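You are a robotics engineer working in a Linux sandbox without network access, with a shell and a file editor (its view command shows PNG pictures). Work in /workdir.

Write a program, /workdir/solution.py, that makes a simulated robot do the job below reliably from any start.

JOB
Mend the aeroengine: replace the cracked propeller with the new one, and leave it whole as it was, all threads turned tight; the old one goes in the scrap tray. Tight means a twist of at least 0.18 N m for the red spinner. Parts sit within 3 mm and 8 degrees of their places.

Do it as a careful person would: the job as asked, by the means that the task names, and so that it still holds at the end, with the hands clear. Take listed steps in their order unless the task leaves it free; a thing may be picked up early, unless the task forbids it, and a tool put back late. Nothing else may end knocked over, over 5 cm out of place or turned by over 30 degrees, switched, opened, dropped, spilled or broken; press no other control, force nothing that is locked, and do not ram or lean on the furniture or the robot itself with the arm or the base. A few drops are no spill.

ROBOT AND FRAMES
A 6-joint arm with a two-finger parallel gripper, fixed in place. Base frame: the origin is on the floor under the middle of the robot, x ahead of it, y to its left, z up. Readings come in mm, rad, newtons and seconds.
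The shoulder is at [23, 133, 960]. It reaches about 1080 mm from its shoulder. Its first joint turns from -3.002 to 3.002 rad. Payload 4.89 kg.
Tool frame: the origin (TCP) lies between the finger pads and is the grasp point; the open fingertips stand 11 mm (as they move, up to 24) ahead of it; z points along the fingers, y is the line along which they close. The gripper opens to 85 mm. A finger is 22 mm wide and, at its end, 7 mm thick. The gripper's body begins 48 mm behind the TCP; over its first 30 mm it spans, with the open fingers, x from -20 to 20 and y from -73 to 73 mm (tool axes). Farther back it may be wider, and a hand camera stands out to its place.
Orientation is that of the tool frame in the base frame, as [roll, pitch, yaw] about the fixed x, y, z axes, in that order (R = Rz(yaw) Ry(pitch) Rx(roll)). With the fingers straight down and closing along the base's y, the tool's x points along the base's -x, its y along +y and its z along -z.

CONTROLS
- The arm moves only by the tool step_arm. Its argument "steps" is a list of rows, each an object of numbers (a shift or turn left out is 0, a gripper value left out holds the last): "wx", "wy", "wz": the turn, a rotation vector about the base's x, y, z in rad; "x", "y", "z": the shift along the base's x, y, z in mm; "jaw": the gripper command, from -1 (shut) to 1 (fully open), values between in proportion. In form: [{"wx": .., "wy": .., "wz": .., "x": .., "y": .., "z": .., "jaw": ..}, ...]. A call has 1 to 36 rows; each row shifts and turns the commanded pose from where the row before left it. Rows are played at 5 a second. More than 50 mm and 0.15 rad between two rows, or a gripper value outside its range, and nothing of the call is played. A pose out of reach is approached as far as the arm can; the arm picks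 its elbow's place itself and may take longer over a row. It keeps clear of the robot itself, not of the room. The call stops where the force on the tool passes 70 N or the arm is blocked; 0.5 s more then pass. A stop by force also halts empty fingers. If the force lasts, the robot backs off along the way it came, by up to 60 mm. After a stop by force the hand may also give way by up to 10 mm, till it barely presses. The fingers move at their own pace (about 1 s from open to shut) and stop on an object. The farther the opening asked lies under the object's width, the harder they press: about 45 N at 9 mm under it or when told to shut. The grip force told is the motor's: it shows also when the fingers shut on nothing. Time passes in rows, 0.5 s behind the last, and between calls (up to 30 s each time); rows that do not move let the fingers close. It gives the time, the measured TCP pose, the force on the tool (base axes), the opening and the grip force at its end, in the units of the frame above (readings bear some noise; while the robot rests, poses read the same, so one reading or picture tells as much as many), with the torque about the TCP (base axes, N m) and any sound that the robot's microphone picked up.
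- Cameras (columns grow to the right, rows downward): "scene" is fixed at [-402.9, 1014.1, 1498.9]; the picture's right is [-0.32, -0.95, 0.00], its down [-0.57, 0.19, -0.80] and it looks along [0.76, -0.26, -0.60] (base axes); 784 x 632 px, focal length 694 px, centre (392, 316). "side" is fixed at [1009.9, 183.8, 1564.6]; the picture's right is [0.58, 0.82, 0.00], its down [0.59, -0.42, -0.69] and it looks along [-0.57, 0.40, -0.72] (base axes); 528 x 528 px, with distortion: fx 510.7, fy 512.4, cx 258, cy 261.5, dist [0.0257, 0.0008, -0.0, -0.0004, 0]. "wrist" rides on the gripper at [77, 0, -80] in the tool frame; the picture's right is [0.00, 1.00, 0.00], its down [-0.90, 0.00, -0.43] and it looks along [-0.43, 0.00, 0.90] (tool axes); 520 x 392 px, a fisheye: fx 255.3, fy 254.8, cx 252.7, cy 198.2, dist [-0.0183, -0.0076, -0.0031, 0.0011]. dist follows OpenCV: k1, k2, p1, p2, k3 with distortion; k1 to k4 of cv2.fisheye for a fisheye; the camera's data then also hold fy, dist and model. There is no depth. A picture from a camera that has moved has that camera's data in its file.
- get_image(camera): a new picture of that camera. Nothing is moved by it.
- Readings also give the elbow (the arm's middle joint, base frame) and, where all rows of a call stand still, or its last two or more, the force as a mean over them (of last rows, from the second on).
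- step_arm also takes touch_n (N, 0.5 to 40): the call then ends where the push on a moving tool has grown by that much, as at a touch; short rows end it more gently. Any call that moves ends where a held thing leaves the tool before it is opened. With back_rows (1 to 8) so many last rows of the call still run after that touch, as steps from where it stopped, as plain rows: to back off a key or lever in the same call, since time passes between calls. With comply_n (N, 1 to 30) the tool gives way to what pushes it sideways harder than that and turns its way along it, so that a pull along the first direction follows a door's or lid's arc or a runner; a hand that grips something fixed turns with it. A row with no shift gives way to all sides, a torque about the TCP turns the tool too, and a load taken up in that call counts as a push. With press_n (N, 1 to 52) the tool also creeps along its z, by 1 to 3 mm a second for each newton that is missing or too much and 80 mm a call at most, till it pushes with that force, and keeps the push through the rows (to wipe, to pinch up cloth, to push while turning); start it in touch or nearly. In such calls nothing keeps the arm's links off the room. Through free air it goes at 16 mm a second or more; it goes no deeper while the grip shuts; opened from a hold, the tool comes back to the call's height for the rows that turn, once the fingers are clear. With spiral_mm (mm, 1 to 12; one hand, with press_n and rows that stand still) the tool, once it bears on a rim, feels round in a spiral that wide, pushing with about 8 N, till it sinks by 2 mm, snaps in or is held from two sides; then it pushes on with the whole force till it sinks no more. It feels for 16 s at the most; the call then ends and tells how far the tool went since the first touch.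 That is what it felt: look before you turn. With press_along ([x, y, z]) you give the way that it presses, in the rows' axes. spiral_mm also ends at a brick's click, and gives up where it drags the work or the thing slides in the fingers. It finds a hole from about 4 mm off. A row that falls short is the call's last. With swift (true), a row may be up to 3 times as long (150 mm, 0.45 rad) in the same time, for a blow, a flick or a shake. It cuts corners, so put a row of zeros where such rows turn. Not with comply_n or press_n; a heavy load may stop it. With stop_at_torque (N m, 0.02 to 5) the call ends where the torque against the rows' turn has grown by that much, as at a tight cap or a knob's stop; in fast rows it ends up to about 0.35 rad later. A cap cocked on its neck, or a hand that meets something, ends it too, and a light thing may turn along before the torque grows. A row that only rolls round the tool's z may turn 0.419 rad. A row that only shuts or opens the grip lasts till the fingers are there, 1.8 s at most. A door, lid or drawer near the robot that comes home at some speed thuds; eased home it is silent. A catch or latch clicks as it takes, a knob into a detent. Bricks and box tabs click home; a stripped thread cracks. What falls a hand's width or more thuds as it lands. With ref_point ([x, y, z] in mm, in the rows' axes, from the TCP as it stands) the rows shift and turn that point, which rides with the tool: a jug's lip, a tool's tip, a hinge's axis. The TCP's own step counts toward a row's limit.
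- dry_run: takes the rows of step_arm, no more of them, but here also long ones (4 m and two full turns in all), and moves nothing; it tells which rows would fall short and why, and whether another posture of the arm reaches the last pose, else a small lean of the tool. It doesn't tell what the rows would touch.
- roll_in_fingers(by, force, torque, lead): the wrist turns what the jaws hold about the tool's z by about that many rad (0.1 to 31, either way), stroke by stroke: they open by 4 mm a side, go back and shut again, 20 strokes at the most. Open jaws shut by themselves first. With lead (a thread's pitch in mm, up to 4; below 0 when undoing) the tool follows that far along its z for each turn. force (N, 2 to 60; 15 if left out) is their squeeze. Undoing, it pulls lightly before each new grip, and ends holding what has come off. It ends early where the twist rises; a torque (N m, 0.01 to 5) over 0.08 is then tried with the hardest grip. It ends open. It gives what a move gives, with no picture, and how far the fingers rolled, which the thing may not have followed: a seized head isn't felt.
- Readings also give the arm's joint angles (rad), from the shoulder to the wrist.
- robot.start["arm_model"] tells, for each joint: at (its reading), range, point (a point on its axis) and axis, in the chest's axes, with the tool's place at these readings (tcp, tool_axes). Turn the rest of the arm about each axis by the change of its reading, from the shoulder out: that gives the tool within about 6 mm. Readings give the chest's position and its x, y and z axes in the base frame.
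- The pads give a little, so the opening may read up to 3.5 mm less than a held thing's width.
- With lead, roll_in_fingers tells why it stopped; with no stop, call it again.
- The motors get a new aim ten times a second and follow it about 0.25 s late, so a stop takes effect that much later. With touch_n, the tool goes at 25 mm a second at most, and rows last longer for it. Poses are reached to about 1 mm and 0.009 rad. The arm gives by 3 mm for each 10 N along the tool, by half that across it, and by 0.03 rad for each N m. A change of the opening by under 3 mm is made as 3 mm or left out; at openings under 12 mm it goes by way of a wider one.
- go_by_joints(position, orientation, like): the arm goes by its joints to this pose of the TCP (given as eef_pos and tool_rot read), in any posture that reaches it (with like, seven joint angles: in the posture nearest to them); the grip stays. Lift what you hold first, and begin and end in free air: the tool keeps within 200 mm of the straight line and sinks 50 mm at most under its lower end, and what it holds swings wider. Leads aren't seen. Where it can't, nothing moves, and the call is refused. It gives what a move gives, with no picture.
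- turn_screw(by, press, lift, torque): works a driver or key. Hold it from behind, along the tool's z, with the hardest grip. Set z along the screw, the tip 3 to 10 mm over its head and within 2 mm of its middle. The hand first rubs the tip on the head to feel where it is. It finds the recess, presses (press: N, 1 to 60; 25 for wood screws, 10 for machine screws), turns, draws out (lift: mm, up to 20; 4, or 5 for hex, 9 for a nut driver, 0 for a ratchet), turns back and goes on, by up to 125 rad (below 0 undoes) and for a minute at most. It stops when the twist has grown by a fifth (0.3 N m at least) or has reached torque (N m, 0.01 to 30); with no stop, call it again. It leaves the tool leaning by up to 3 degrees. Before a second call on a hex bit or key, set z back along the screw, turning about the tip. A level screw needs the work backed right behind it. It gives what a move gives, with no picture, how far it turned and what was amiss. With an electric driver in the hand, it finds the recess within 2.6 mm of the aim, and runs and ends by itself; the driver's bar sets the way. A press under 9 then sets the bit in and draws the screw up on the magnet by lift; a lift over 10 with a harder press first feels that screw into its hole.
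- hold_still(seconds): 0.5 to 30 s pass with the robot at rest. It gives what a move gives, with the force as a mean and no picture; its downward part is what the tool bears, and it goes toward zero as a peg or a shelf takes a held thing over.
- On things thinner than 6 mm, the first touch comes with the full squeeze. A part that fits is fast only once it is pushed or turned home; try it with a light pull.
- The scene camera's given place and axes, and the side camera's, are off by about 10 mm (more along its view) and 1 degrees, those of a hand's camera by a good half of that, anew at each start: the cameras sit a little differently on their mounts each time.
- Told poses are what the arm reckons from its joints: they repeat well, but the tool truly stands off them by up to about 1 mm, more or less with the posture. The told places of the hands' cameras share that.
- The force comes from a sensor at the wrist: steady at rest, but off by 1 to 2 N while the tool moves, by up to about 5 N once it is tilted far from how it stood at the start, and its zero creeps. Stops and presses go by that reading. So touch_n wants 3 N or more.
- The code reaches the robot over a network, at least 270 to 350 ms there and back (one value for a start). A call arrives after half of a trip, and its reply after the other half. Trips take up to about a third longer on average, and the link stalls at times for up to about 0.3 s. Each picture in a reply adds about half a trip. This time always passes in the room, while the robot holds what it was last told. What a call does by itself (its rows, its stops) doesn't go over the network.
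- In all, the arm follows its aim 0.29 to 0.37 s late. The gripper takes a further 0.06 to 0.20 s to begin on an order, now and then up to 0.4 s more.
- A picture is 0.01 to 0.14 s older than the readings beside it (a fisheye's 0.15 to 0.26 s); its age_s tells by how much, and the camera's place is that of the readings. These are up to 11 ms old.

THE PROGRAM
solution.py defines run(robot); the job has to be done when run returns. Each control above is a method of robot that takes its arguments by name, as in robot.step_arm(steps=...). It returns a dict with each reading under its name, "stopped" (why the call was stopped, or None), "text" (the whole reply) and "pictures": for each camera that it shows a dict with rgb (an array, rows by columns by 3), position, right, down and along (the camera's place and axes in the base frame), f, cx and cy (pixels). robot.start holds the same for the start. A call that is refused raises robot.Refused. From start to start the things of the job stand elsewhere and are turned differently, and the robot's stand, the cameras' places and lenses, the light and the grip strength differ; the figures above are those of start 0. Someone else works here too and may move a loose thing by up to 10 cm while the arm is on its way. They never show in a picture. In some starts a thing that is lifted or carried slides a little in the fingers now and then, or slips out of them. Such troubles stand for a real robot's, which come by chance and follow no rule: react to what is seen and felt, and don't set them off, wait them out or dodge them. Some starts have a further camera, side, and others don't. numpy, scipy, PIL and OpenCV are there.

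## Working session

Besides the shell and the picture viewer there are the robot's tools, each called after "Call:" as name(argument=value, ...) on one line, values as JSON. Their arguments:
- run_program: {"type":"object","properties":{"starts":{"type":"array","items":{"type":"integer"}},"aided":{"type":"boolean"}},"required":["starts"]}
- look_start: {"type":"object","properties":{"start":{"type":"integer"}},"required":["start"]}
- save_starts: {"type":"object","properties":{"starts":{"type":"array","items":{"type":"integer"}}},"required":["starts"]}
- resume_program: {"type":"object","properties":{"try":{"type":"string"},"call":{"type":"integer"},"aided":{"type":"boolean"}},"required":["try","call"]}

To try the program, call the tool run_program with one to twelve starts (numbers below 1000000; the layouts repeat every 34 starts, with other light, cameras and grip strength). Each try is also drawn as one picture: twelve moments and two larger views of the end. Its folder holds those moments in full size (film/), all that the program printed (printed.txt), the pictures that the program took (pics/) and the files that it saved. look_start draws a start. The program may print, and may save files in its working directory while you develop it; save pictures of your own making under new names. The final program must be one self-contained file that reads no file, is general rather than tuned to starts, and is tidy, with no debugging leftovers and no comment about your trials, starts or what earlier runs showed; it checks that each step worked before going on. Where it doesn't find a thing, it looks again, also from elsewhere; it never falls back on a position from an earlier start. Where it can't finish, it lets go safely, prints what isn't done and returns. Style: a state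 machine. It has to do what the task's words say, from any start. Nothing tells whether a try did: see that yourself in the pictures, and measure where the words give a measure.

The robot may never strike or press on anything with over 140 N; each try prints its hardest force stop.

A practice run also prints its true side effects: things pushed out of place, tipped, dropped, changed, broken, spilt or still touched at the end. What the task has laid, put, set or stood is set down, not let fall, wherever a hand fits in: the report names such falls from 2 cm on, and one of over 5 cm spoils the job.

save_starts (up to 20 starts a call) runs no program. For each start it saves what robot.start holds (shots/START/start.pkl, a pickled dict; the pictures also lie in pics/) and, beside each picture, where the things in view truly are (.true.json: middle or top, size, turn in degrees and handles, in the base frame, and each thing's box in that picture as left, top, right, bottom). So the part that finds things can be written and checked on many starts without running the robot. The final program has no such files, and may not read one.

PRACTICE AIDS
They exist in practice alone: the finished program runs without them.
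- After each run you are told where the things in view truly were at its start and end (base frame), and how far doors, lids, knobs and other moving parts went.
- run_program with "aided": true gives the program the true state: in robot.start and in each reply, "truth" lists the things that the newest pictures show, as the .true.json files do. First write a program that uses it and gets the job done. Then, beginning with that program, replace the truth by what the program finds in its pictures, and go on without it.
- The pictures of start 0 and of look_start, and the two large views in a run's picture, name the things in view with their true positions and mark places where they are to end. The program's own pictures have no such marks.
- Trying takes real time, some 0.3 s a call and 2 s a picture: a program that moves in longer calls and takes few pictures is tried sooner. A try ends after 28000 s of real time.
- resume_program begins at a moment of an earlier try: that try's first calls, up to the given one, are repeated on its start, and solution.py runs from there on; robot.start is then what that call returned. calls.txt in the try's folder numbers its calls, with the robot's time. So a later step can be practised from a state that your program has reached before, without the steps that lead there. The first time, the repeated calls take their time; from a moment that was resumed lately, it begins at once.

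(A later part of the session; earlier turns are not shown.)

```bash
cd /workdir && sed -n 1130,1714p solution.py | head -c 29500
```

```text
            tool = tool.shifted(pull * self.arm.inward(tool) - 20 * tool.axes[:, 0])
            if self.rooms(tool, self.arm.gap, solids, load).min() > 1.5 * TRAVEL_ROOM:
                return tool
        raise Trouble("there is no place to look from")

    def reach_down(self, tool, gaps, lowest):
        """The tool moved along its fingers till their tips are just over the floor, and not under `lowest`."""
        corners = tool.out(np.vstack([fingertip_corners(gap).reshape(-1, 3) for gap in gaps]))
        floor = np.maximum(self.world.floor(corners, 2.0) + 0.5, lowest)
        return tool.backed((floor - corners[:, 2]).max() / -tool.axes[2, 2])

    def pinch(self, part, pose, tool, play, on_blade):
        """The grasp along this tool pose, and how deep the pads bite."""
        core = pose.out(part.core)
        x, y, _ = tool.into(core).T
        between = np.abs(x) < 11
        width = np.ptp(y[between])
        lowest = core[between, 2].min() + (-10 if on_blade else TOE + (part is RED_SPINNER))
        tool = self.reach_down(tool, (0 if on_blade else width, width + play), lowest)
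        depth = np.where(between, fingertip(width) - tool.into(core)[:, 2], -1.0)
        if on_blade or depth.max() <= 0:  # a blade turns on edge between the pads
            return Station(tool, width + play), depth.max() / 2
        bites = [depth[side * y > (side * y[depth > 0]).max() - 0.5].max() for side in (-1, 1)]
        return Station(tool, width + play), min(bites)

    def grasps(self, part, pose, leans, offsets=(0,)):
        """Grasps across the part, at these offsets from its middle; the squarest and deepest come first."""
        faces = pose.axes.T[2 if part.round else 1:]
        top = max(np.vstack([faces, -faces]), key=lambda face: face[2])
        lying, tipped = part.round and pose.tilt > 1, not part.round and np.abs(faces[:, 2]).min() > TIPPED
        yaws = np.arctan2(top[1], top[0]) + np.array([0, np.pi]) if lying else pose.yaw + np.array(part.turns)
        options = []
        for (pitch, roll), yaw, play, offset in product(leans, yaws, PLAYS, offsets):
            if offset and roll and not self.world.propped(pose):
                continue
            tool = Pose(pose.out([offset, 0, 0]), about_z(yaw) @ turn([roll, 0, 0]) @ turn([0, pitch, 0]) @ DOWN)
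            if tipped:  # the low finger has to come first, or the hub slides off its ledge
                tool = tool.shifted(-1.5 * unit(top * [1, 1, 0]))
            if part.round:  # leaning pads reach deepest with their low corners
                tool = tool.shifted(np.clip(14 * tool.axes[2, 0], -7, 7) * tool.axes[:, 0])
            station, bite = self.pinch(part, pose, tool, play, offset != 0)
            bite *= np.cos(pitch)
            askew = np.arccos(np.clip(-top @ tool.axes[:, 2], -1, 1)) + abs(top @ tool.axes[:, 1])
            cost = askew - 0.2 * min(bite, 7) + self.winding(tool) - 0.01 * play
            cost += abs(offset) / 100 + (bool(offset) != tipped)
            options += [(cost, station)] if bite > LEAST_BITE else []
        return cheapest(options)

    def square_grasp(self, part, pose=None, room=GRASP_ROOM):
        """A grasp from straight above, for a part that lies level and no lower than the mat."""
        pose = pose or self.world.pose_of(part)
        if pose.tilt > TIPPED or pose.place[2] < self.world.level + part.half[2] - 2:
            return None
        return self.first_clear(self.grasps(part, pose, [(0, 0)]), self.world.obstacles(but=part), room=room)

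    def grasp(self, part):
        """A grasp from straight above, or else with the hand leaning, or by a blade."""
        station = self.square_grasp(part)
        if station or part in self.world.stack:
            return station
        rolls, offsets = ([0], [0]) if part.round else (ROLLS, (0, 48, -48, 62, -62))
        stations = self.grasps(part, self.world.loose[part], product(PITCHES, rolls), offsets)
        return self.first_clear(stations, self.world.obstacles(but=part))

    def in_the_way(self, part):
        """A loose neighbour that can be taken away, if the part itself cannot be taken."""
        loose = self.world.loose
        if part not in loose or self.grasp(part):
            return None
        near = (other for other in MENDED if other in loose and other is not part and
                np.linalg.norm(loose[other].out(other.skin) - loose[part].place, axis=1).min() < APPROACH)
        return next(filter(self.grasp, near), None)

    def spare_reach(self, place):
        return min(self.arm.posture(self.arm.upright(place + (APPROACH + 20) * UP))[0], 15)

    def slides(self, part):
        """Free slides that bring a hemmed-in propeller to where it can be taken, or at least more into the open."""
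        world = self.world
        pose, solids = world.loose[part], world.obstacles(but=part)
        skin, hub = pose.out(part.skin), pose.out(ring(part.half[1] + 2, 0, 12))
        needed = [min(solid(skin).min() - 1, 0) for solid in solids]

        def free(shift):
            way = np.linspace(np.zeros(3), shift, 16)[:, None]
            step = world.floor(hub + way) - world.floor(pose.place)
            return step.max() <= 0 and abs(world.mat.into(pose.place + shift)[1]) < MAT_HALF[1] and \
                all(solid((skin + way).reshape(-1, 3)).min() > least for solid, least in zip(solids, needed))

        def cost(shift):
            room = min(solid(pose.place + shift + np.outer(np.arange(0, 260, 10), UP)).min() for solid in solids)
            return 0.1 * np.linalg.norm(shift) - min(room, 95) - self.spare_reach(pose.place + shift)

        def takeable(shift):
            stations = self.grasps(part, pose.shifted(shift), product(PITCHES[1::2], [0]), (0, 62, -62))
            return self.first_clear(stations, solids, room=TRAVEL_ROOM)

        ways = ring(1, 0, 24) @ about_z(pose.yaw).T
        shifts = (length * way for length in (8, 14, 22, 32, 45, 60, 80, 110, 150, 190) for way in ways)
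        shifts = sorted(filter(free, shifts), key=cost)
        yield from (shift for shift in shifts if takeable(shift))
        yield from (shift for shift in shifts if cost(shift) < cost(np.zeros(3)) - 3)

    def hooks(self, pose):
        """Leaning poses that set a corner of the shut fingers in a propeller's bore."""
        for lean, side, yaw in product((0.6, 0.75, 0.9), ring(1, 0, 8)[1::2], np.radians(np.arange(0, 360, 20))):
            axes = about_z(yaw) @ turn(lean * side) @ DOWN
            corners = fingertip_corners(0).reshape(-1, 3) @ axes.T
            yield Pose(pose.out(HUB_HALF[2] * UP) - corners[corners[:, 2].argmin()], axes)

    def prods(self, pose, end):
        """Poses that set the shut fingers squarely behind a blade's tip."""
        for pitch, roll, quarter in product(PITCHES[1:-1], ROLLS[::2], range(4)):
            axes = about_z(pose.yaw) @ turn([0, pitch, 0]) @ turn([roll, 0, 0]) @ about_z(quarter * np.pi / 2) @ DOWN
            yield self.reach_down(Pose(pose.out([end * (BLADE_REACH + 18), 0, 0]), axes), (0,), -np.inf)

    def dragging(self, part):
        """The pose from which the shut fingers drag the part by its bore or push it lengthwise, and the slide."""
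        pose, solids = self.world.loose[part], self.world.obstacles(but=part)

        def clear(tool):
            return self.first_clear([Station(tool, 0)], solids)

        hooks, backward, forward = (cheapest((tool.tilt + self.winding(tool), tool) for tool in tools if clear(tool))
                                    for tools in (self.hooks(pose), self.prods(pose, 1), self.prods(pose, -1)))
        for slide in self.slides(part) if (hooks or backward or forward) and not self.world.propped(pose) else ():
            lengthwise = unit(slide) @ about_z(pose.yaw)[:, 0]
            for tool in hooks + (forward if lengthwise > 0.99 else backward if lengthwise < -0.99 else []):
                if all(clear(tool.shifted(t * slide)) for t in (1, 0.5, 0.25, 0.75)):
                    return Station(tool, 0, slide)
        return None

    def mounting(self, part, grip):
        """The pose that has the held part on its seat."""
        seat = self.world.seat(part)
        tools = [seat.nudged([0, 0, 0, 0, 0, angle]) @ grip.inverse() for angle in part.turns]
        if not part.round or part is RED_SPINNER:
            tools.sort(key=self.winding)
        return self.release(tools, 2 * part.half[1], self.world.obstacles())

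    def placing(self, part, grip, target, most_lean):
        """The pose that sets the held part down at the target, as level as the hand's lean allows."""
        if not part.round:  # a propeller gives way about its long axis first, and either face may come up
            _, across, up = -grip.axes[2]
            upright, play = np.arctan2(across, up), np.arccos(min(1, np.cos(most_lean) / np.hypot(across, up)))
            flat = upright - wrap(upright, np.pi)
            target = target.nudged([0, 0, 0, np.clip(flat, upright - play, upright + play), 0, 0])
        lean = tipping((target @ grip.inverse()).axes[:, 2], -UP)
        excess = max(0.0, 1 - most_lean / max(np.linalg.norm(lean), 1e-6))
        tool = Pose(target.place, turn(excess * lean) @ target.axes) @ grip.inverse()
        points = tool.out(np.vstack([grip.out(part.skin), *fingertip_corners(self.arm.gap)]))
        return tool.shifted((self.world.floor(target.place) - points[:, 2].min()) * UP)

    def scrapping(self, part, grip):
        """The pose that lays the held propeller along the scrap tray."""
        options = []
        for y, roll, angle, lean in product((0, 7, -7, 13, -13), (0, 0.14, -0.14, 0.26, -0.26), part.turns, LEANS):
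            target = self.world.tray.nudged([0, y, 0, roll, 0, 0]).nudged([0, 0, 0, 0, 0, angle])
            tool = self.placing(part, grip, target, lean)
            options.append((abs(y) / 100 + abs(roll) - lean + self.winding(tool), tool))
        return self.release(cheapest(options), self.arm.gap + 1, self.world.obstacles(), grip.out(part.skin))

    def free_places(self, part, held, solids):
        """Level poses of the part on the mat, the roomiest and handiest first."""
        world = self.world
        yaws = [held.yaw] if part.round else held.yaw + np.radians(np.arange(-90, 90, 15))
        options = []
        for x, y in product(np.arange(-250, 251, 12.5), np.arange(-80, 81, 10)):
            place = Pose(world.mat.out([x, y, part.half[2]]))
            handy = self.spare_reach(place.place) - 0.06 * place.apart(self.arm.tool)
            handy += 10 * (place.apart(self.last_parking) < 1)
            for target in (Pose(place.place, about_z(yaw)) for yaw in yaws):
                outline = target.out(part.skin[::3] * [1, 1, 0])
                margin = world.mat_margin(outline).min()
                if margin > 8:
                    room = min(solid(np.vstack([outline, outline + 60 * UP])).min() for solid in solids)
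                    cost = 4 * abs(wrap(target.yaw - held.yaw)) - handy - min(room, 70) - 0.6 * min(margin, 60)
                    options += [(cost, target)] if room > 12 else []
        return cheapest(options)

    def parking(self, part, grip):
        """The pose that sets the held part down on a free stretch of the mat, where it is easy to take again."""
        solids = self.world.obstacles() + [box(self.world.tray, 0, (*TRAY_HALF, TRAY_HEIGHT))]
        targets = self.free_places(part, (self.arm.tool @ grip).levelled(), solids)
        for lean, room, target in product(LEANS, (TRAVEL_ROOM, GRASP_ROOM), targets):
            tools = [self.placing(part, grip, target.nudged([0, 0, 0, 0, 0, angle]), lean) for angle in part.turns]
            station = self.release(tools, max(self.arm.gap + 1, 2 * part.half[1]), solids)
            if station and self.square_grasp(part, target, room):
                self.last_parking = target
                return station
        return None

    def laying(self, part, grip):
        """The cracked propeller goes in the tray if it is held fit for that; all else is parked."""
        return part is OLD_PROPELLER and self.scrapping(part, grip) or self.parking(part, grip)


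# ---------------------------------------------------------------- the job

TIGHT_TWIST, TWIST_AIM = 0.23, 0.3  # N m; 0.18 is asked for, and the readings are noisy
SEAT_PLAY, SQUARE = 2.5, 0.07
MOST_STEPS, MOST_TROUBLES = 150, 14


class Job:
    """The state machine: each state is a method that returns the next one."""

    def __init__(self, robot):
        self.robot = robot
        self.mishaps = (Trouble, robot.Refused, ValueError, cv2.error)  # the last two come of a useless picture
        self.arm, self.world = Arm(robot), World()
        self.plan = Planner(self.arm, self.world)
        self.start_height = self.arm.tool.place[2]
        self.whole_mat = None  # a picture of it
        self.part = None  # the part being worked on
        self.grip = None  # its pose in the tool frame while it is held
        self.lifted = set()  # the parts that have been in the hand
        self.twist = 0.0  # what the spinner bore when it was last tightened
        self.measured = self.held_well = self.scrapped = False

    @property
    def tight(self):
        return self.twist > TIGHT_TWIST

    @property
    def load(self):
        return None if self.grip is None else self.grip.out(self.part.skin)

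    def travel(self, goal):
        for stop in self.plan.route(goal, self.load):
            self.arm.go(stop)

    def look_at(self, place, height=175, roll=0.0):
        self.travel(self.plan.viewpoint(place, height, roll, self.load))
        return self.arm.look()

    def look_round(self):
        """Pictures of the engine from three sides."""
        return [self.look_at(self.world.engine.place, 205, roll) for roll in (-1.5, 1.5, 0)]

    def overview(self, mat, along, z):
        """A picture of the mat from its near side."""
        tool = Pose([*mat.out([along, -40, 0])[:2], z], about_z(mat.yaw - np.pi / 2) @ DOWN)
        while self.arm.posture(tool)[0] < 5 * SPARE_REACH:
            tool = tool.shifted(10 * self.arm.inward(tool))
        self.arm.go(tool, 40)
        return self.arm.look()

    def first_sights(self):
        """Sets of pictures to look for the mat in: the fixed cameras, then the hand's from several sides."""
        pictures = self.robot.start["pictures"]
        for name in ("scene", "side"):
            if name in pictures:
                yield [View(pictures[name]), View(pictures["wrist"])]
        for bearing in (0.0, 0.8, 1.6, -0.8):
            self.arm.go(self.arm.upright([*(about_z(bearing) @ [650, 0, 0])[:2], self.start_height]), 40)
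            yield [self.arm.look()]

    def survey(self):
        """Finds the mat from high up, where two pictures tell its level, then the engine on it."""
        arm, world = self.arm, self.world
        for views in self.first_sights():
            rough = spot_mat(views, Pose([300, 0, 0]), (700, 1000), arm.shoulder[2] - np.arange(20, 321, 40))
            if rough is None:
                continue
            views = [self.overview(rough, along, self.start_height) for along in (-120, 120)]
            rough = spot_mat(views, rough, (250, 250), rough.place[2] + np.arange(-120, 121, 20))
            mat = rough and fit_mat(views, rough)
            if mat:
                break
        else:
            raise Trouble("the mat is not to be seen")
        world.mat = mat
        arm.gains *= white_balance(views, mat)
        self.whole_mat = self.overview(mat, 0, world.level + 280)
        world.engine = find_fixture([self.whole_mat], world, ENGINE, None, 0.4)
        if world.engine is None:
            raise Trouble("the engine is not to be seen")
        world.leaflet = find_leaflet([self.whole_mat], world)
        return self.measure

    def feel_spinner(self):
        """Touches the spinner's tip with the shut fingers; returns how much higher it is than reckoned."""
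        arm = self.arm
        top = self.world.seat(RED_SPINNER).place + SPINNER_HALF * UP
        above = arm.upright(top + 22 * UP)
        while arm.posture(above.backed(fingertip(0)))[0] < 4 * SPARE_REACH and above.tilt < 0.3:
            above = above.nudged([0, 0, 0, 0, -0.03, 0])
        self.travel(above.nudged([0, 3.5, -fingertip(0), 0, 0, 0]))
        arm.set_gap(0)
        if not arm.feel(44):
            raise Trouble("the spinner was not felt")
        rise = arm.tool.out([0, 0, fingertip(0)])[2] - top[2]
        arm.go(arm.tool.backed(8), 8)
        arm.set_gap(FULL_GAP)
        return rise

    def measure(self):
        arm, world = self.arm, self.world
        views = self.look_round()
        world.engine = find_fixture(views[-1:], world, ENGINE, world.engine, 0.4) or world.engine
        views.insert(0, self.whole_mat)
        arm.mount = calibrate(views, world, arm.mount, 10)
        rise = self.feel_spinner() * UP
        world.mat, world.engine = world.mat.shifted(rise), world.engine.shifted(rise)
        views.append(arm.look())
        arm.mount = calibrate(views, world, arm.mount, 0)
        pin_angle = find_pin_angle(views, world)
        if pin_angle is None:
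            raise Trouble("the cracked propeller is not to be seen on the engine")
        world.pin_angle, world.leaflet = pin_angle, find_leaflet(views, world)
        world.tray = find_fixture(views[:1], world, TRAY, None, 0.45)
        self.measured = True
        return self.choose

    def refresh(self, view):
        """Follows whatever the picture shows; anything loose may have been moved."""
        world = self.world
        engine = find_fixture([view], world, ENGINE, world.engine, 0.45) if view.shows(world.engine) else None
        world.engine = engine or world.engine
        if world.tray and view.shows(world.tray):
            world.tray = find_fixture([view], world, TRAY, world.tray, 0.45) or world.tray
        world.leaflet = world.leaflet or find_leaflet([view], world)
        for part, last in list(world.loose.items()):
            pose = find_loose(view, world, part) if view.shows(last) else None
            if pose:
                world.loose[part] = pose
            elif part is self.part:
                world.forget(part)
        return engine is not None

    def choose(self):
        world, plan = self.world, self.plan
        top = next(reversed(world.stack), None)
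        missing = next((part for part in PARTS if world.pose_of(part) is None), None)
        if missing or world.tray is None:
            self.part = missing if world.tray else None
            return self.find
        unseated = top and (not self.tight if top is RED_SPINNER else world.stack[top] > SEAT_PLAY)
        awkward = NEW_PROPELLER in world.loose and not plan.square_grasp(NEW_PROPELLER)
        if awkward and (not world.stack or plan.grasp(NEW_PROPELLER) or plan.dragging(NEW_PROPELLER)):
            self.part = NEW_PROPELLER  # it is laid out handily first, if need be once the engine is bare
        elif OLD_PROPELLER in world.stack or unseated:
            self.part = top
        else:
            self.part = world.wanted if self.scrapped else OLD_PROPELLER
        self.part = plan.in_the_way(self.part) or self.part
        return self.grasp if self.part else self.inspect

    def find(self):
        """Looks for a missing part, or the tray, all along the mat and from several sides."""
        world, part = self.world, self.part
        places = [world.mat.out([x, 0, 0]) for x in (220, 70, -80, -230)]
        if part:
            places.sort(key=lambda place: np.linalg.norm(place - self.arm.tool.place))
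        self.arm.set_gap(FULL_GAP)
        for roll, area in ((0, WORK_AREA), (1.4, WORK_AREA + 70), (-1.4, WORK_AREA + 140)):
            views = []
            for place in places:
                views.append(self.look_at(place, 175, roll))
                self.refresh(views[-1])
                if self.spot(views[-1], area, SURE):
                    return self.choose
            if any(self.spot(view, area, LIKELY) for view in views):
                return self.choose
            pose = part in self.lifted and find_fallen(self.look_round(), world, part)
            if pose:
                world.loose[part] = pose
                return self.choose
        raise Trouble(f"the {part.kind.name if part else TRAY.name} is not to be seen")

    def spot(self, view, area, least):
        """Tells whether the picture shows what is missing, lying about or on the shaft."""
        world, part = self.world, self.part
        if part is None:
            world.tray = find_fixture([view], world, TRAY, None, 0.45)
            return world.tray is not None
        pose = find_loose(view, world, part, area, least)
        if pose:
            world.loose[part] = pose
        elif view.shows(world.engine) and all(other.seat < part.seat for other in world.stack):
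            above = find_on_shaft(view, world, part)
            if above is not None:
                world.stack[part] = above
        return world.pose_of(part) is not None

    def approach(self, plan, hover):
        """Goes over the planned station and looks, until the plan holds still or has been mended thrice."""
        arm, station = self.arm, plan()
        for looks_left in (3, 2, 1, 0):
            if station is None:
                self.world.loose.pop(self.part, None)  # it is looked for anew
                raise Trouble(f"the hand has no room for the {self.part.kind.name}")
            if self.grip is None and abs(arm.gap - station.opening) > 3:
                arm.set_gap(station.opening)
            self.travel(hover(station.tool))
            if looks_left:
                self.look_again(station)
                before, station = station, plan()
                if station and station.matches(before):
                    break
        arm.settle(hover(station.tool))
        return station

    def look_again(self, station):
        view = self.arm.look()
        if self.grip is not None:
            self.follow_grip(view)
        engine_seen = self.refresh(view)
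        if self.grip is None and self.world.pose_of(self.part) is None:
            raise Trouble(f"the {self.part.kind.name} is gone from its place")
        if not engine_seen and station.tool.apart(self.world.engine) < PLATE_RADIUS:
            raise Trouble("the engine is gone from its place")

    def follow_grip(self, view):
        grip = find_in_hand(view, self.arm.tool, self.part, self.grip)
        self.grip = grip or self.grip
        self.held_well = grip is not None and grip.tilt < SQUARE and abs(grip.place[0]) < 9 and \
            grip.place[2] < fingertip(self.arm.gap) + 0.5

    def grasp(self):
        arm, world, part = self.arm, self.world, self.part
        if part in world.loose and not part.round and self.plan.grasp(part) is None:
            return self.drag
        station = self.approach(lambda: self.plan.grasp(part), lambda tool: arm.behind(tool, APPROACH))
        if arm.move(station.tool, 5, touch_n=6) and np.linalg.norm(station.tool.place - arm.tool.place) > 3:
            raise Trouble(f"the fingers met something beside the {part.kind.name}")
        grip = arm.tool.inverse() @ world.pose_of(part)
        if part is RED_SPINNER and part in world.stack:
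            self.twist = 0.0
            if not any("come off" in arm.roll(-1, 30, torque) for torque in (0.4, 0.6)):
                raise Trouble("the spinner does not come off")
        by_blade = abs(grip.into([0, 0, fingertip(0)])[0]) > BLADE[1, 0]
        on_edge = abs(grip.axes[1, 2]) > 0.7
        if not arm.close(*(BLADE_WIDTHS if by_blade else [2 * part.half[2 if on_edge else 1]])):
            raise Trouble(f"the fingers missed the {part.kind.name}")
        self.grip = grip
        self.scrapped &= part is not OLD_PROPELLER
        self.lifted.add(part)
        world.forget(part)
        arm.draw_back(APPROACH)
        self.grip = squeezed(grip, by_blade and arm.gap < np.mean(BLADE_WIDTHS))
        self.follow_grip(arm.look())
        return self.deliver

    def drag(self):
        """Slides a hemmed-in propeller into the open with a fingertip."""
        arm, part = self.arm, self.part
        station = self.approach(lambda: self.plan.dragging(part), lambda tool: arm.behind(tool, APPROACH))
        arm.go(station.tool.shifted(8 * UP), 5, touch_n=5)
        if not arm.feel(16):
            raise Trouble(f"the fingertip missed the {part.kind.name}")
        arm.go(arm.tool.shifted(station.slide), 5, press_n=6, press_along=[0, 0, -1])
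        self.world.loose[part] = self.world.loose[part].shifted(station.slide)
        arm.go(arm.tool.shifted(15 * UP), 5)
        arm.draw_back(APPROACH)
        self.refresh(arm.look())
        return self.choose

    def deliver(self):
        return self.mount if self.part is self.world.wanted and self.scrapped and self.held_well else self.set_down

    def let_go(self, opening):
        self.arm.set_gap(opening)
        self.grip = None

    def set_down(self):
        arm, world, part = self.arm, self.world, self.part
        station = self.approach(lambda: self.plan.laying(part, self.grip), lambda tool: arm.behind(tool, APPROACH))
        arm.go(station.tool.shifted(14 * UP), 5, touch_n=5)
        if not arm.feel(30):
            raise Trouble(f"the {part.kind.name} met no ground")
        world.loose[part] = world.resting(part, arm.tool @ self.grip)
        sink = abs(arm.tool.axes[2, 1]) * (station.opening - arm.gap) / 2
        if sink > 2:  # the lower finger of a leaning hand needs room to open
            arm.go(arm.tool.shifted((sink - 1) * UP), 5)
        self.let_go(station.opening)
        arm.draw_back(APPROACH)
        self.refresh(arm.look())
        if part is OLD_PROPELLER:
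            self.scrapped = world.in_tray(part)
        return self.choose

    def mount(self):
        arm, world, part = self.arm, self.world, self.part
        clear = SHAFT_TOP + 14 - (part.seat - part.half[2])
        station = self.approach(lambda: self.plan.mounting(part, self.grip), lambda tool: tool.shifted(clear * UP))
        if not self.held_well:
            return self.set_down
        seated = station.tool.place[2] + (THREAD_LENGTH if part is RED_SPINNER else 0.0)
        if not arm.feel(clear + 6):
            raise Trouble(f"the {part.kind.name} missed the shaft")
        for attempt in range(5):
            if arm.tool.place[2] < seated + SEAT_PLAY:
                break
            if attempt == 4 or arm.tool.apart(station.tool) > 6:
                raise Trouble(f"the {part.kind.name} does not go down the shaft")
            arm.stay(press_n=8, spiral_mm=4)
        if part is RED_SPINNER:
            return self.tighten
        world.stack[part] = 0.0
        self.let_go(station.opening)
        arm.draw_back(APPROACH)
        return self.choose

    def tighten(self):
        """Runs the spinner down with a light grip, then turns it tight with the wrist."""
        arm, world = self.arm, self.world
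        self.grip, world.stack[RED_SPINNER] = None, 0.0
        for _ in range(5):
            station = self.plan.grasp(RED_SPINNER)
            if station is None or "twist" not in arm.roll(1, 10, 0.06):
                break
            arm.go(station.tool, 14, touch_n=6)
            self.twist = arm.twist(2 * SPINNER_RADIUS, TWIST_AIM)
            self.let_go(station.opening)
            if self.tight:
                arm.draw_back(APPROACH)
                return self.choose
        raise Trouble("the spinner does not get tight")

    def inspect(self):
        """The stack is as high as it was, and the cracked propeller lies in the tray."""
        world = self.world
        self.refresh(self.look_at(world.engine.place, 205))
        if abs(self.feel_spinner()) > SEAT_PLAY:
            self.twist = 0.0
            raise Trouble("the spinner is not home")
        self.part = OLD_PROPELLER
        self.refresh(self.look_at(world.tray.place, 205))
        self.scrapped = world.in_tray(OLD_PROPELLER)
        if not self.scrapped:
            raise Trouble("the cracked propeller is not in the tray")
        print(f"Done: the new propeller is on, the spinner bore {self.twist:.2f} N m, the old one is in the tray.")
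        return None

    def recover(self):
        """Backs off and looks at how things stand."""
        arm, world = self.arm, self.world
        arm.stay(6)
        if self.grip is None or not arm.held:
            self.let_go(max(arm.gap, 2 * PLATE_RADIUS + PLAYS[1]))
        if world.engine and arm.tool.place[2] < world.level + SHAFT_TOP + APPROACH:
            arm.draw_back(self.plan.retreat())
        if not self.measured:
            return self.survey
        self.part = self.part if self.grip else None
        self.refresh(self.look_at(world.engine.place, 205))
        return self.deliver if self.grip else self.choose

    def seek_free_place(self):
        station = self.plan.parking(self.part, self.grip)
        if station:
            self.travel(self.arm.behind(station.tool, APPROACH))

    def give_up(self):
        """Sets down what the hand holds, opens it and says what is left to do."""
        arm, world = self.arm, self.world
        steps = [self.seek_free_place, lambda: arm.feel(200)] if self.grip else []
        for step in steps + [lambda: self.let_go(arm.gap + PLAYS[1]), lambda: arm.draw_back(APPROACH)]:
            try:
                step()
            except self.mishaps as trouble:
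                print(f"Tro
```

Call:
run_program(starts=[2040,2041,2042,2043,2044,2045,2046,2047,2048,2049,2050,2051], aided=false)

```text
start 2040: the program ran to its end; ended at 661 s after 237 calls; force stops 0; side effects: none; picture: runs/053_start2040/film.png
truly, at the start (base frame, mm): model aeroengine middle [578.0, 696.0, 850.0], turned -18.0 degrees; new propeller middle [414.0, 789.0, 796.0], turned -167.0 degrees; hub plate middle [578.0, 694.0, 895.0], turned -18.0 degrees; red spinner middle [578.0, 694.0, 918.0], turned -18.0 degrees; cracked propeller middle [578.0, 694.0, 884.0], turned -18.0 degrees; scrap tray top [795.0, 507.0, 793.0], turned -45.0 degrees
truly, at the end (base frame, mm): model aeroengine middle [578.0, 696.0, 850.0], turned -18.0 degrees; new propeller middle [578.0, 695.0, 884.0], turned 161.0 degrees; hub plate middle [577.0, 695.0, 895.0], turned -31.0 degrees; red spinner middle [577.0, 695.0, 918.0], turned 126.0 degrees; cracked propeller middle [799.0, 508.0, 800.0], turned 45.0 degrees; scrap tray top [795.0, 508.0, 793.0], turned -45.0 degrees; scrap tray middle [795.0, 508.0, 801.0], turned -45.0 degrees; teal project board middle [638.0, 662.0, 784.0], turned -45.0 degrees; pencil middle [831.0, 795.0, 784.0], turned 43.0 degrees; magnifying glass middle [955.0, 742.0, 789.0], turned 25.0 degrees; steel parts dish middle [742.0, 877.0, 801.0], turned -45.0 degrees
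truly, parts that move: timer dial turns from 0 (shut) to 355 (open) degrees: 0 at the start, 0 to 0 on the way, 0 at the end; right mouse button turns from 0 (shut) to 2 (open) degrees: -0 at the start, -0 to -0 on the way, -0 at the end; left mouse button turns from 0 (shut) to 2 (open) degrees: -0 at the start, -0 to -0 on the way, -0 at the end; scroll wheel turns from 0 (shut) to 360 (open) degrees: 0 at the start, 0 to 0 on the way, 0 at the end
Done: the new propeller is on, the spinner bore 0.42 N m, the old one is in the tray.

start 2041: the program ran to its end; ended at 603 s after 197 calls; force stops 0; side effects: none; picture: runs/053_start2041/film.png
truly, at the start (base frame, mm): model aeroengine middle [681.0, 403.0, 850.0], turned -60.0 degrees; new propeller middle [541.0, 539.0, 796.0], turned 117.0 degrees; hub plate middle [679.0, 402.0, 895.0], turned -60.0 degrees; red spinner middle [679.0, 402.0, 918.0], turned -60.0 degrees; cracked propeller middle [679.0, 402.0, 884.0], turned -60.0 degrees; scrap tray top [815.0, 300.0, 793.0], turned -44.0 degrees
truly, at the end (base frame, mm): model aeroengine middle [680.0, 403.0, 850.0], turned -60.0 degrees; new propeller middle [680.0, 402.0, 884.0], turned 120.0 degrees; hub plate middle [679.0, 402.0, 895.0], turned -60.0 degrees; red spinner middle [679.0, 402.0, 918.0], turned 51.0 degrees; cracked propeller middle [819.0, 302.0, 800.0], turned 44.0 degrees; scrap tray top [815.0, 300.0, 793.0], turned -44.0 degrees; scrap tray middle [815.0, 300.0, 801.0], turned -44.0 degrees; teal project board middle [658.0, 454.0, 784.0], turned -44.0 degrees; magnifying glass middle [955.0, 530.0, 789.0], turned 25.0 degrees; pencil middle [831.0, 583.0, 784.0], turned 43.0 degrees; steel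 parts dish middle [742.0, 665.0, 801.0], turned -45.0 degrees
truly, parts that move: timer dial turns from 0 (shut) to 355 (open) degrees: 0 at the start, 0 to 0 on the way, 0 at the end; right mouse button turns from 0 (shut) to 2 (open) degrees: -0 at the start, -0 to -0 on the way, -0 at the end; scroll wheel turns from 0 (shut) to 360 (open) degrees: 0 at the start, 0 to 0 on the way, 0 at the end; left mouse button turns from 0 (shut) to 2 (open) degrees: -0 at the start, -0 to -0 on the way, -0 at the end; nipper handle turns from 0 (shut) to 18 (open) degrees: -0 at the start, -0 to -0 on the way, -0 at the end; parts case lid turns from 0 (shut) to 115 (open) degrees: -0 at the start, -0 to -0 on the way, -0 at the end
Done: the new propeller is on, the spinner bore 0.33 N m, the old one is in the tray.

start 2042: the program ran to its end; ended at 742 s after 258 calls; force stops 0; side effects: none; picture: runs/053_start2042/film.png
truly, at the start (base frame, mm): model aeroengine middle [630.0, 605.0, 850.0], turned 2.0 degrees; new propeller middle [377.0, 778.0, 796.0], turned 30.0 degrees; hub plate middle [630.0, 604.0, 895.0], turned 2.0 degrees; red spinner middle [630.0, 604.0, 918.0], turned 2.0 degrees; cracked propeller middle [630.0, 604.0, 884.0], turned 2.0 degrees; scrap tray top [760.0, 492.0, 793.0], turned -42.0 degrees; teal project board middle [597.0, 639.0, 784.0], turned -42.0 degrees
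truly, at the end (base frame, mm): model aeroengine middle [630.0, 605.0, 850.0], turned 2.0 degrees; new propeller middle [630.0, 604.0, 884.0], turned 2.0 degrees; hub plate middle [630.0, 603.0, 895.0], turned 1.0 degrees; red spinner middle [630.0, 604.0, 918.0], turned 171.0 degrees; cracked propeller middle [764.0, 491.0, 800.0], turned 47.0 degrees; scrap tray top [760.0, 492.0, 793.0], turned -42.0 degrees; scrap tray middle [760.0, 492.0, 801.0], turned -42.0 degrees; teal project board middle [597.0, 639.0, 784.0], turned -42.0 degrees; pencil middle [795.0, 760.0, 784.0], turned 43.0 degrees; magnifying glass middle [919.0, 707.0, 789.0], turned 25.0 degrees; steel parts dish middle [707.0, 842.0, 801.0], turned -45.0 degrees
truly, parts that move: timer dial turns from 0 (shut) to 355 (open) degrees: 0 at the start, 0 to 0 on the way, 0 at the end; right mouse button turns from 0 (shut) to 2 (open) degrees: -0 at the start, -0 to -0 on the way, -0 at the end; left mouse button turns from 0 (shut) to 2 (open) degrees: -0 at the start, -0 to -0 on the way, -0 at the end; scroll wheel turns from 0 (shut) to 360 (open) degrees: 0 at the start, 0 to 0 on the way, 0 at the end; parts case lid turns from 0 (shut) to 115 (open) degrees: -0 at the start, -0 to -0 on the way, -0 at the end
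Done: the new propeller is on, the spinner bore 0.34 N m, the old one is in the tray.

start 2043: the program ran to its end; ended at 601 s after 194 calls; force stops 0; side effects: none; picture: runs/053_start2043/film.png
truly, at the start (base frame, mm): model aeroengine middle [672.0, 456.0, 850.0], turned -46.0 degrees; new propeller middle [584.0, 591.0, 796.0], turned -106.0 degrees; hub plate middle [671.0, 455.0, 895.0], turned -46.0 degrees; red spinner middle [671.0, 455.0, 918.0], turned -46.0 degrees; cracked propeller middle [671.0, 455.0, 884.0], turned -46.0 degrees; scrap tray top [761.0, 338.0, 793.0], turned -45.0 degrees; teal project board middle [605.0, 493.0, 784.0], turned -45.0 degrees
truly, at the end (base frame, mm): model aeroengine middle [672.0, 456.0, 850.0], turned -46.0 degrees; new propeller middle [671.0, 455.0, 884.0], turned 134.0 degrees; hub plate middle [671.0, 454.0, 895.0], turned -46.0 degrees; red spinner middle [671.0, 455.0, 918.0], turned 65.0 degrees; cracked propeller middle [762.0, 336.0, 800.0], turned 45.0 degrees; scrap tray top [761.0, 338.0, 793.0], turned -45.0 degrees; scrap tray middle [761.0, 338.0, 801.0], turned -45.0 degrees; teal project board middle [605.0, 493.0, 784.0], turned -45.0 degrees; pencil middle [831.0, 584.0, 784.0], turned 43.0 degrees; magnifying glass middle [954.0, 531.0, 789.0], turned 25.0 degrees; steel parts dish middle [742.0, 665.0, 801.0], turned -45.0 degrees; timer dial middle [643.0, 736.0, 828.0], turned to 0.0 degrees (shut 0.0, open 355.0)
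truly, parts that move: timer dial turns from 0 (shut) to 355 (open) degrees: 0 at the start, 0 to 0 on the way, 0 at the end; right mouse button turns from 0 (shut) to 2 (open) degrees: -0 at the start, -0 to -0 on the way, -0 at the end; scroll wheel turns from 0 (shut) to 360 (open) degrees: 0 at the start, 0 to 0 on the way, 0 at the end; left mouse button turns from 0 (shut) to 2 (open) degrees: -0 at the start, -0 to -0 on the way, -0 at the end; tweezer leg turns from 0 (shut) to 6 (open) degrees: -0 at the start, -0 to -0 on the way, -0 at the end; nipper handle turns from 0 (shut) to 18 (open) degrees: -0 at the start, -0 to -0 on the way, -0 at the end
Done: the new propeller is on, the spinner bore 0.38 N m, the old one is in the tray.

start 2044: the program ran to its end; ended at 718 s after 243 calls; force stops 0; side effects: none; picture: runs/053_start2044/film.png
truly, at the start (base frame, mm): model aeroengine middle [522.0, 535.0, 850.0], turned -7.0 degrees; new propeller middle [299.0, 743.0, 794.0], turned 43.0 degrees; hub plate middle [521.0, 533.0, 895.0], turned -7.0 degrees; red spinner middle [521.0, 533.0, 918.0], turned -7.0 degrees; cracked propeller middle [521.0, 533.0, 884.0], turned -7.0 degrees; scrap tray top [672.0, 407.0, 793.0], turned -45.0 degrees; teal project board middle [517.0, 563.0, 784.0], turned -45.0 degrees
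truly, at the end (base frame, mm): model aeroengine middle [522.0, 535.0, 850.0], turned -7.0 degrees; new propeller middle [521.0, 534.0, 884.0], turned -7.0 degrees; hub plate middle [522.0, 534.0, 895.0], turned 0.0 degrees; red spinner middle [521.0, 534.0, 918.0], turned 134.0 degrees; cracked propeller middle [674.0, 405.0, 800.0], turned 45.0 degrees; scrap tray top [672.0, 407.0, 793.0], turned -45.0 degrees; scrap tray middle [672.0, 407.0, 801.0], turned -45.0 degrees; teal project board middle [517.0, 563.0, 784.0], turned -45.0 degrees; pencil middle [725.0, 689.0, 784.0], turned 43.0 degrees; magnifying glass middle [849.0, 636.0, 789.0], turned 25.0 degrees; steel parts dish middle [636.0, 771.0, 801.0], turned -45.0 degrees
truly, parts that move: timer dial turns from 0 (shut) to 355 (open) degrees: 0 at the start, 0 to 0 on the way, 0 at the end; right mouse button turns from 0 (shut) to 2 (open) degrees: -0 at the start, -0 to -0 on the way, -0 at the end; scroll wheel turns from 0 (shut) to 360 (open) degrees: 0 at the start, 0 to 0 on the way, 0 at the end; left mouse button turns from 0 (shut) to 2 (open) degrees: -0 at the start, -0 to -0 on the way, -0 at the end; tweezer leg turns from 0 (shut) to 6 (open) degrees: -0 at the start, -0 to -0 on the way, -0 at the end
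Trouble in grasp: the fingers missed the new propeller.
Trouble in grasp: the new propeller is gone from its place.
Done: the new propeller is on, the spinner bore 0.35 N m, the old one is in the tray.

start 2045: the program ran to its end; ended at 594 s after 178 calls; force stops 0; side effects: none; picture: runs/053_start2045/film.png
truly, at the start (base frame, mm): model aeroengine middle [603.0, 542.0, 850.0], turned -92.0 degrees; new propeller middle [474.0, 631.0, 796.0], turned 46.0 degrees; hub plate middle [601.0, 542.0, 895.0], turned -92.0 degrees; red spinner middle [601.0, 542.0, 918.0], turned -92.0 degrees; cracked propeller middle [601.0, 542.0, 884.0], turned -92.0 degrees; scrap tray top [792.0, 320.0, 793.0], turned -44.0 degrees
truly, at the end (base frame, mm): model aeroengine middle [603.0, 542.0, 850.0], turned -92.0 degrees; new propeller middle [602.0, 542.0, 884.0], turned 88.0 degrees; hub plate middle [601.0, 542.0, 895.0], turned -92.0 degrees; red spinner middle [601.0, 542.0, 918.0], turned 52.0 degrees; cracked propeller middle [794.0, 319.0, 800.0], turned -134.0 degrees; scrap tray top [792.0, 320.0, 793.0], turned -44.0 degrees; scrap tray middle [792.0, 320.0, 801.0], turned -44.0 degrees; teal project board middle [635.0, 474.0, 784.0], turned -44.0 degrees; pencil middle [831.0, 583.0, 784.0], turned 43.0 degrees; magnifying glass middle [955.0, 530.0, 789.0], turned 25.0 degrees; steel parts dish middle [742.0, 665.0, 801.0], turned -45.0 degrees
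truly, parts that move: timer dial turns from 0 (shut) to 355 (open) degrees: 0 at the start, 0 to 0 on the way, 0 at the end; right mouse button turns from 0 (shut) to 2 (open) degrees: -0 at the start, -0 to -0 on the way, -0 at the end; left mouse button turns from 0 (shut) to 2 (open) degrees: -0 at the start, -0 to -0 on the way, -0 at the end; scroll wheel turns from 0 (shut) to 360 (open) degrees: 0 at the start, 0 to 0 on the way, 0 at the end; turntable switch turns from 0 (shut) to 24 (open) degrees: -0 at the start, -0 to -0 on the way, -0 at the end; parts case lid turns from 0 (shut) to 115 (open) degrees: -0 at the start, -0 to -0 on the way, -0 at the end; tweezer leg turns from 0 (shut) to 6 (open) degrees: -0 at the start, -0 to -0 on the way, -0 at the end; nipper handle turns from 0 (shut) to 18 (open) degrees: -0 at the start, -0 to -0 on the way, -0 at the end
Done: the new propeller is on, the spinner bore 0.32 N m, the old one is in the tray.

start 2046: the program ran to its end; ended at 742 s after 278 calls; force stops 0; side effects: none; picture: runs/053_start2046/film.png
truly, at the start (base frame, mm): model aeroengine middle [558.0, 693.0, 850.0], turned -88.0 degrees; new propeller middle [428.0, 824.0, 796.0], turned 43.0 degrees; hub plate middle [557.0, 693.0, 895.0], turned -88.0 degrees; red spinner middle [557.0, 693.0, 918.0], turned -88.0 degrees; cracked propeller middle [557.0, 693.0, 884.0], turned -88.0 degrees; scrap tray top [734.0, 501.0, 793.0], turned -47.0 degrees
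truly, at the end (base frame, mm): model aeroengine middle [558.0, 693.0, 850.0], turned -87.0 degrees; new propeller middle [557.0, 693.0, 884.0], turned 93.0 degrees; hub plate middle [556.0, 693.0, 895.0], turned -86.0 degrees; red spinner middle [557.0, 693.0, 918.0], turned 45.0 degrees; cracked propeller middle [736.0, 500.0, 800.0], turned -136.0 degrees; scrap tray top [734.0, 501.0, 793.0], turned -47.0 degrees; scrap tray middle [734.0, 501.0, 801.0], turned -47.0 degrees; teal project board middle [583.0, 660.0, 784.0], turned -47.0 degrees; pencil middle [795.0, 760.0, 784.0], turned 43.0 degrees; magnifying glass middle [919.0, 707.0, 789.0], turned 25.0 degrees; steel parts dish middle [707.0, 841.0, 801.0], turned -45.0 degrees
truly, parts that move: timer dial turns from 0 (shut) to 355 (open) degrees: 0 at the start, 0 to 0 on the way, 0 at the end; right mouse button turns from 0 (shut) to 2 (open) degrees: -0 at the start, -0 to -0 on the way, -0 at the end; left mouse button turns from 0 (shut) to 2 (open) degrees: -0 at the start, -0 to -0 on the way, -0 at the end; scroll wheel turns from 0 (shut) to 360 (open) degrees: 0 at the start, 0 to 0 on the way, 0 at the end; turntable switch turns from 0 (shut) to 24 (open) degrees: -0 at the start, -0 to -0 on the way, -0 at the end; tweezer leg turns from 0 (shut) to 6 (open) degrees: -0 at the start, -0 to -0 on the way, -0 at the end
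Trouble in grasp: the fingers missed the new propeller.
Done: the new propeller is on, the spinner bore 0.36 N m, the old one is in the tray.

start 2047: the program ran to its end; ended at 673 s after 220 calls; force stops 0; side effects: none; picture: runs/053_start2047/film.png
truly, at the start (base frame, mm): model aeroengine middle [442.0, 659.0, 850.0], turned -54.0 degrees; new propeller middle [344.0, 760.0, 796.0], turned 45.0 degrees; hub plate middle [440.0, 658.0, 895.0], turned -54.0 degrees; red spinner middle [440.0, 658.0, 918.0], turned -54.0 degrees; cracked propeller middle [440.0, 658.0, 884.0], turned -54.0 degrees; scrap tray top [658.0, 445.0, 793.0], turned -45.0 degrees; scrap tray middle [658.0, 445.0, 801.0], turned -45.0 degrees; teal project board middle [503.0, 601.0, 784.0], turned -45.0 degrees
truly, at the end (base frame, mm): model aeroengine middle [441.0, 659.0, 850.0], turned -54.0 degrees; new propeller middle [440.0, 658.0, 884.0], turned 126.0 degrees; hub plate middle [440.0, 658.0, 895.0], turned -54.0 degrees; red spinner middle [440.0, 658.0, 918.0], turned 70.0 degrees; cracked propeller middle [659.0, 444.0, 800.0], turned -135.0 degrees; scrap tray top [658.0, 445.0, 793.0], turned -45.0 degrees; scrap tray middle [658.0, 445.0, 801.0], turned -45.0 degrees; teal project board middle [503.0, 601.0, 784.0], turned -45.0 degrees; pencil middle [725.0, 689.0, 784.0], turned 43.0 degrees; magnifying glass middle [849.0, 636.0, 789.0], turned 25.0 degrees; steel parts dish middle [636.0, 771.0, 801.0], turned -45.0 degrees; timer dial middle [537.0, 841.0, 828.0], turned to 0.0 degrees (shut 0.0, open 355.0)
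truly, parts that move: timer dial turns from 0 (shut) to 355 (open) degrees: 0 at the start, 0 to 0 on the way, 0 at the end; right mouse button turns from 0 (shut) to 2 (open) degrees: -0 at the start, -0 to -0 on the way, -0 at the end; left mouse button turns from 0 (shut) to 2 (open) degrees: -0 at the start, -0 to -0 on the way, -0 at the end; scroll wheel turns from 0 (shut) to 360 (open) degrees: 0 at the start, 0 to 0 on the way, 0 at the end; nipper handle turns from 0 (shut) to 18 (open) degrees: -0 at the start, -0 to -0 on the way, -0 at the end; tweezer leg turns from 0 (shut) to 6 (open) degrees: -0 at the start, -0 to -0 on the way, -0 at the end; turntable switch turns from 0 (shut) to 24 (open) degrees: -0 at the start, -0 to -0 on the way, -0 at the end
Done: the new propeller is on, the spinner bore 0.37 N m, the old one is in the tray.

start 2048: the program ran to its end; ended at 440 s after 215 calls; force stops 0; side effects: none; picture: runs/053_start2048/film.png
truly, at the start (base frame, mm): model aeroengine middle [510.0, 694.0, 850.0], turned -29.0 degrees; new propeller middle [314.0, 807.0, 796.0], turned -136.0 degrees; hub plate middle [509.0, 693.0, 895.0], turned -29.0 degrees; red spinner middle [509.0, 692.0, 918.0], turned -29.0 degrees; cracked propeller middle [509.0, 693.0, 884.0], turned -29.0 degrees; scrap tray top [669.0, 505.0, 793.0], turned -45.0 degrees; scrap tray middle [669.0, 505.0, 801.0], turned -45.0 degrees
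truly, at the end (base frame, mm): model aeroengine middle [510.0, 694.0, 850.0], turned -29.0 degrees; new propeller middle [314.0, 807.0, 796.0], turned -136.0 degrees; hub plate middle [509.0, 693.0, 895.0], turned -29.0 degrees; red spinner middle [509.0, 692.0, 918.0], turned -29.0 degrees; cracked propeller middle [509.0, 693.0, 884.0], turned -29.0 degrees; scrap tray top [669.0, 505.0, 793.0], turned -45.0 degrees; teal project board middle [514.0, 660.0, 784.0], turned -45.0 degrees
truly, parts that move: timer dial turns from 0 (shut) to 355 (open) degrees: 0 at the start, 0 to 0 on the way, 0 at the end
Trouble in survey: a move was cut short (stopped in row 21: the arm was blocked; the commanded pose is now the measured one).
Trouble in survey: a move was cut short (stopped in row 20: the arm was blocked; the commanded pose is now the measured one).
Trouble in measure: the spinner was not felt.
Trouble in survey: the engine is not to be seen.
Trouble in survey: the engine is not to be seen.
Trouble in survey: the engine is not to be seen.
Trouble in survey: the engine is not to be seen.
Trouble in survey: the engine is not to be seen.
Trouble in survey: the engine is not to be seen.
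Trouble in survey: the engine is not to be seen.
Trouble in survey: the engine is not to be seen.
Trouble in survey: the engine is not to be seen.
Trouble in survey: the engine is not to be seen.
Trouble in survey: the engine is not to be seen.
Trouble in survey: the engine is not to be seen.
Not done: mounting the new propeller, mounting the hub plate, mounting the spinner, tightening the spinner, scrapping the cracked propeller

start 2049: the program ran to its end; ended at 643 s after 209 calls; force stops 0; side effects: none; picture: runs/053_start2049/film.png
truly, at the start (base frame, mm): model aeroengine middle [566.0, 660.0, 850.0], turned -102.0 degrees; new propeller middle [406.0, 754.0, 796.0], turned 32.0 degrees; hub plate middle [565.0, 661.0, 895.0], turned -102.0 degrees; red spinner middle [565.0, 661.0, 918.0], turned -102.0 degrees; cracked propeller middle [565.0, 661.0, 884.0], turned -102.0 degrees; scrap tray top [750.0, 482.0, 793.0], turned -43.0 degrees
truly, at the end (base frame, mm): model aeroengine middle [566.0, 661.0, 850.0], turned -102.0 degrees; new propeller middle [564.0, 661.0, 884.0], turned 78.0 degrees; hub plate middle [564.0, 661.0, 895.0], turned -102.0 degrees; red spinner middle [564.0, 661.0, 918.0], turned 41.0 degrees; cracked propeller middle [753.0, 482.0, 800.0], turned -133.0 degrees; scrap tray top [750.0, 482.0, 793.0], turned -43.0 degrees; scrap tray middle [750.0, 482.0, 801.0], turned -43.0 degrees; teal project board middle [590.0, 633.0, 784.0], turned -43.0 degrees; pencil middle [795.0, 760.0, 784.0], turned 43.0 degrees; magnifying glass middle [919.0, 707.0, 789.0], turned 25.0 degrees; steel parts dish middle [707.0, 841.0, 801.0], turned -45.0 degrees
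truly, parts that move: timer dial turns from 0 (shut) to 355 (open) degrees: 0 at the start, 0 to 0 on the way, 0 at the end; right mouse button turns from 0 (shut) to 2 (open) degrees: -0 at the start, -0 to -0 on the way, -0 at the end; scroll wheel turns from 0 (shut) to 360 (open) degrees: 0 at the start, 0 to 0 on the way, 0 at the end; left mouse button turns from 0 (shut) to 2 (open) degrees: -0 at the start, -0 to -0 on the way, -0 at the end; tweezer leg turns from 0 (shut) to 6 (open) degrees: -0 at the start, -0 to -0 on the way, -0 at the end; nipper handle turns from 0 (shut) to 18 (open) degrees: -0 at the start, -0 to -0 on the way, -0 at the end
Trouble in grasp: the fingers missed the new propeller.
Done: the new propeller is on, the spinner bore 0.35 N m, the old one is in the tray.

start 2050: the program ran to its end; ended at 655 s after 233 calls; force stops 0; side effects: none; picture: runs/053_start2050/film.png
truly, at the start (base frame, mm): model aeroengine middle [618.0, 570.0, 850.0], turned -13.0 degrees; new propeller middle [528.0, 768.0, 796.0], turned 55.0 degrees; hub plate middle [618.0, 568.0, 895.0], turned -13.0 degrees; red spinner middle [618.0, 568.0, 918.0], turned -13.0 degrees; cracked propeller middle [618.0, 568.0, 884.0], turned -13.0 degrees; scrap tray top [765.0, 457.0, 793.0], turned -46.0 degrees
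truly, at the end (base frame, mm): model aeroengine middle [618.0, 572.0, 850.0], turned -18.0 degrees; new propeller middle [617.0, 570.0, 884.0], turned -18.0 degrees; hub plate middle [617.0, 570.0, 895.0], turned -18.0 degrees; red spinner middle [618.0, 570.0, 918.0], turned 100.0 degrees; cracked propeller middle [766.0, 455.0, 800.0], turned 44.0 degrees; scrap tray top [765.0, 456.0, 793.0], turned -46.0 degrees; scrap tray middle [765.0, 456.0, 801.0], turned -46.0 degrees; teal project board middle [613.0, 615.0, 784.0], turned -46.0 degrees; pencil middle [831.0, 725.0, 784.0], turned 43.0 degrees; magnifying glass middle [955.0, 672.0, 789.0], turned 25.0 degrees; steel parts dish middle [742.0, 806.0, 801.0], turned -45.0 degrees
truly, parts that move: timer dial turns from 0 (shut) to 355 (open) degrees: 0 at the start, 0 to 0 on the way, 0 at the end; right mouse button turns from 0 (shut) to 2 (open) degrees: -0 at the start, -0 to -0 on the way, -0 at the end; scroll wheel turns from 0 (shut) to 360 (open) degrees: 0 at the start, 0 to 0 on the way, 0 at the end; left mouse button turns from 0 (shut) to 2 (open) degrees: -0 at the start, -0 to -0 on the way, -0 at the end; nipper handle turns from 0 (shut) to 18 (open) degrees: -0 at the start, -0 to -0 on the way, -0 at the end
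Done: the new propeller is on, the spinner bore 0.31 N m, the old one is in the tray.

start 2051: the program ran to its end; ended at 615 s after 216 calls; force stops 0; side effects: none; picture: runs/053_start2051/film.png
truly, at the start (base frame, mm): model aeroengine middle [590.0, 530.0, 850.0], turned -63.0 degrees; new propeller middle [345.0, 744.0, 796.0], turned -129.0 degrees; hub plate middle [589.0, 529.0, 895.0], turned -63.0 degrees; red spinner middle [589.0, 529.0, 918.0], turned -63.0 degrees; cracked propeller middle [589.0, 529.0, 884.0], turned -63.0 degrees; scrap tray top [687.0, 407.0, 793.0], turned -45.0 degrees; scrap tray middle [687.0, 407.0, 801.0], turned -45.0 degrees; teal project board middle [532.0, 564.0, 784.0], turned -45.0 degrees
truly, at the end (base frame, mm): model aeroengine middle [590.0, 530.0, 850.0], turned -63.0 degrees; new propeller middle [588.0, 529.0, 884.0], turned -62.0 degrees; hub plate middle [589.0, 529.0, 895.0], turned -61.0 degrees; red spinner middle [589.0, 529.0, 918.0], turned 67.0 degrees; cracked propeller middle [689.0, 406.0, 800.0], turned -135.0 degrees; scrap tray top [687.0, 407.0, 793.0], turned -45.0 degrees; scrap tray middle [687.0, 407.0, 801.0], turned -45.0 degrees; teal project board middle [532.0, 564.0, 784.0], turned -45.0 degrees; pencil middle [760.0, 654.0, 784.0], turned 43.0 degrees; magnifying glass middle [884.0, 601.0, 789.0], turned 25.0 degrees; steel parts dish middle [672.0, 735.0, 801.0], turned -45.0 degrees; timer dial middle [573.0, 806.0, 828.0], turned to 0.0 degrees (shut 0.0, open 355.0)
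truly, parts that move: timer dial turns from 0 (shut) to 355 (open) degrees: 0 at the start, 0 to 0 on the way, 0 at the end; right mouse button turns from 0 (shut) to 2 (open) degrees: -0 at the start, -0 to -0 on the way, -0 at the end; scroll wheel turns from 0 (shut) to 360 (open) degrees: 0 at the start, 0 to 0 on the way, 0 at the end; left mouse button turns from 0 (shut) to 2 (open) degrees: -0 at the start, -0 to -0 on the way, -0 at the end
Trouble in grasp: the part slipped out of the fingers.
Done: the new propeller is on, the spinner bore 0.36 N m, the old one is in the tray.
```

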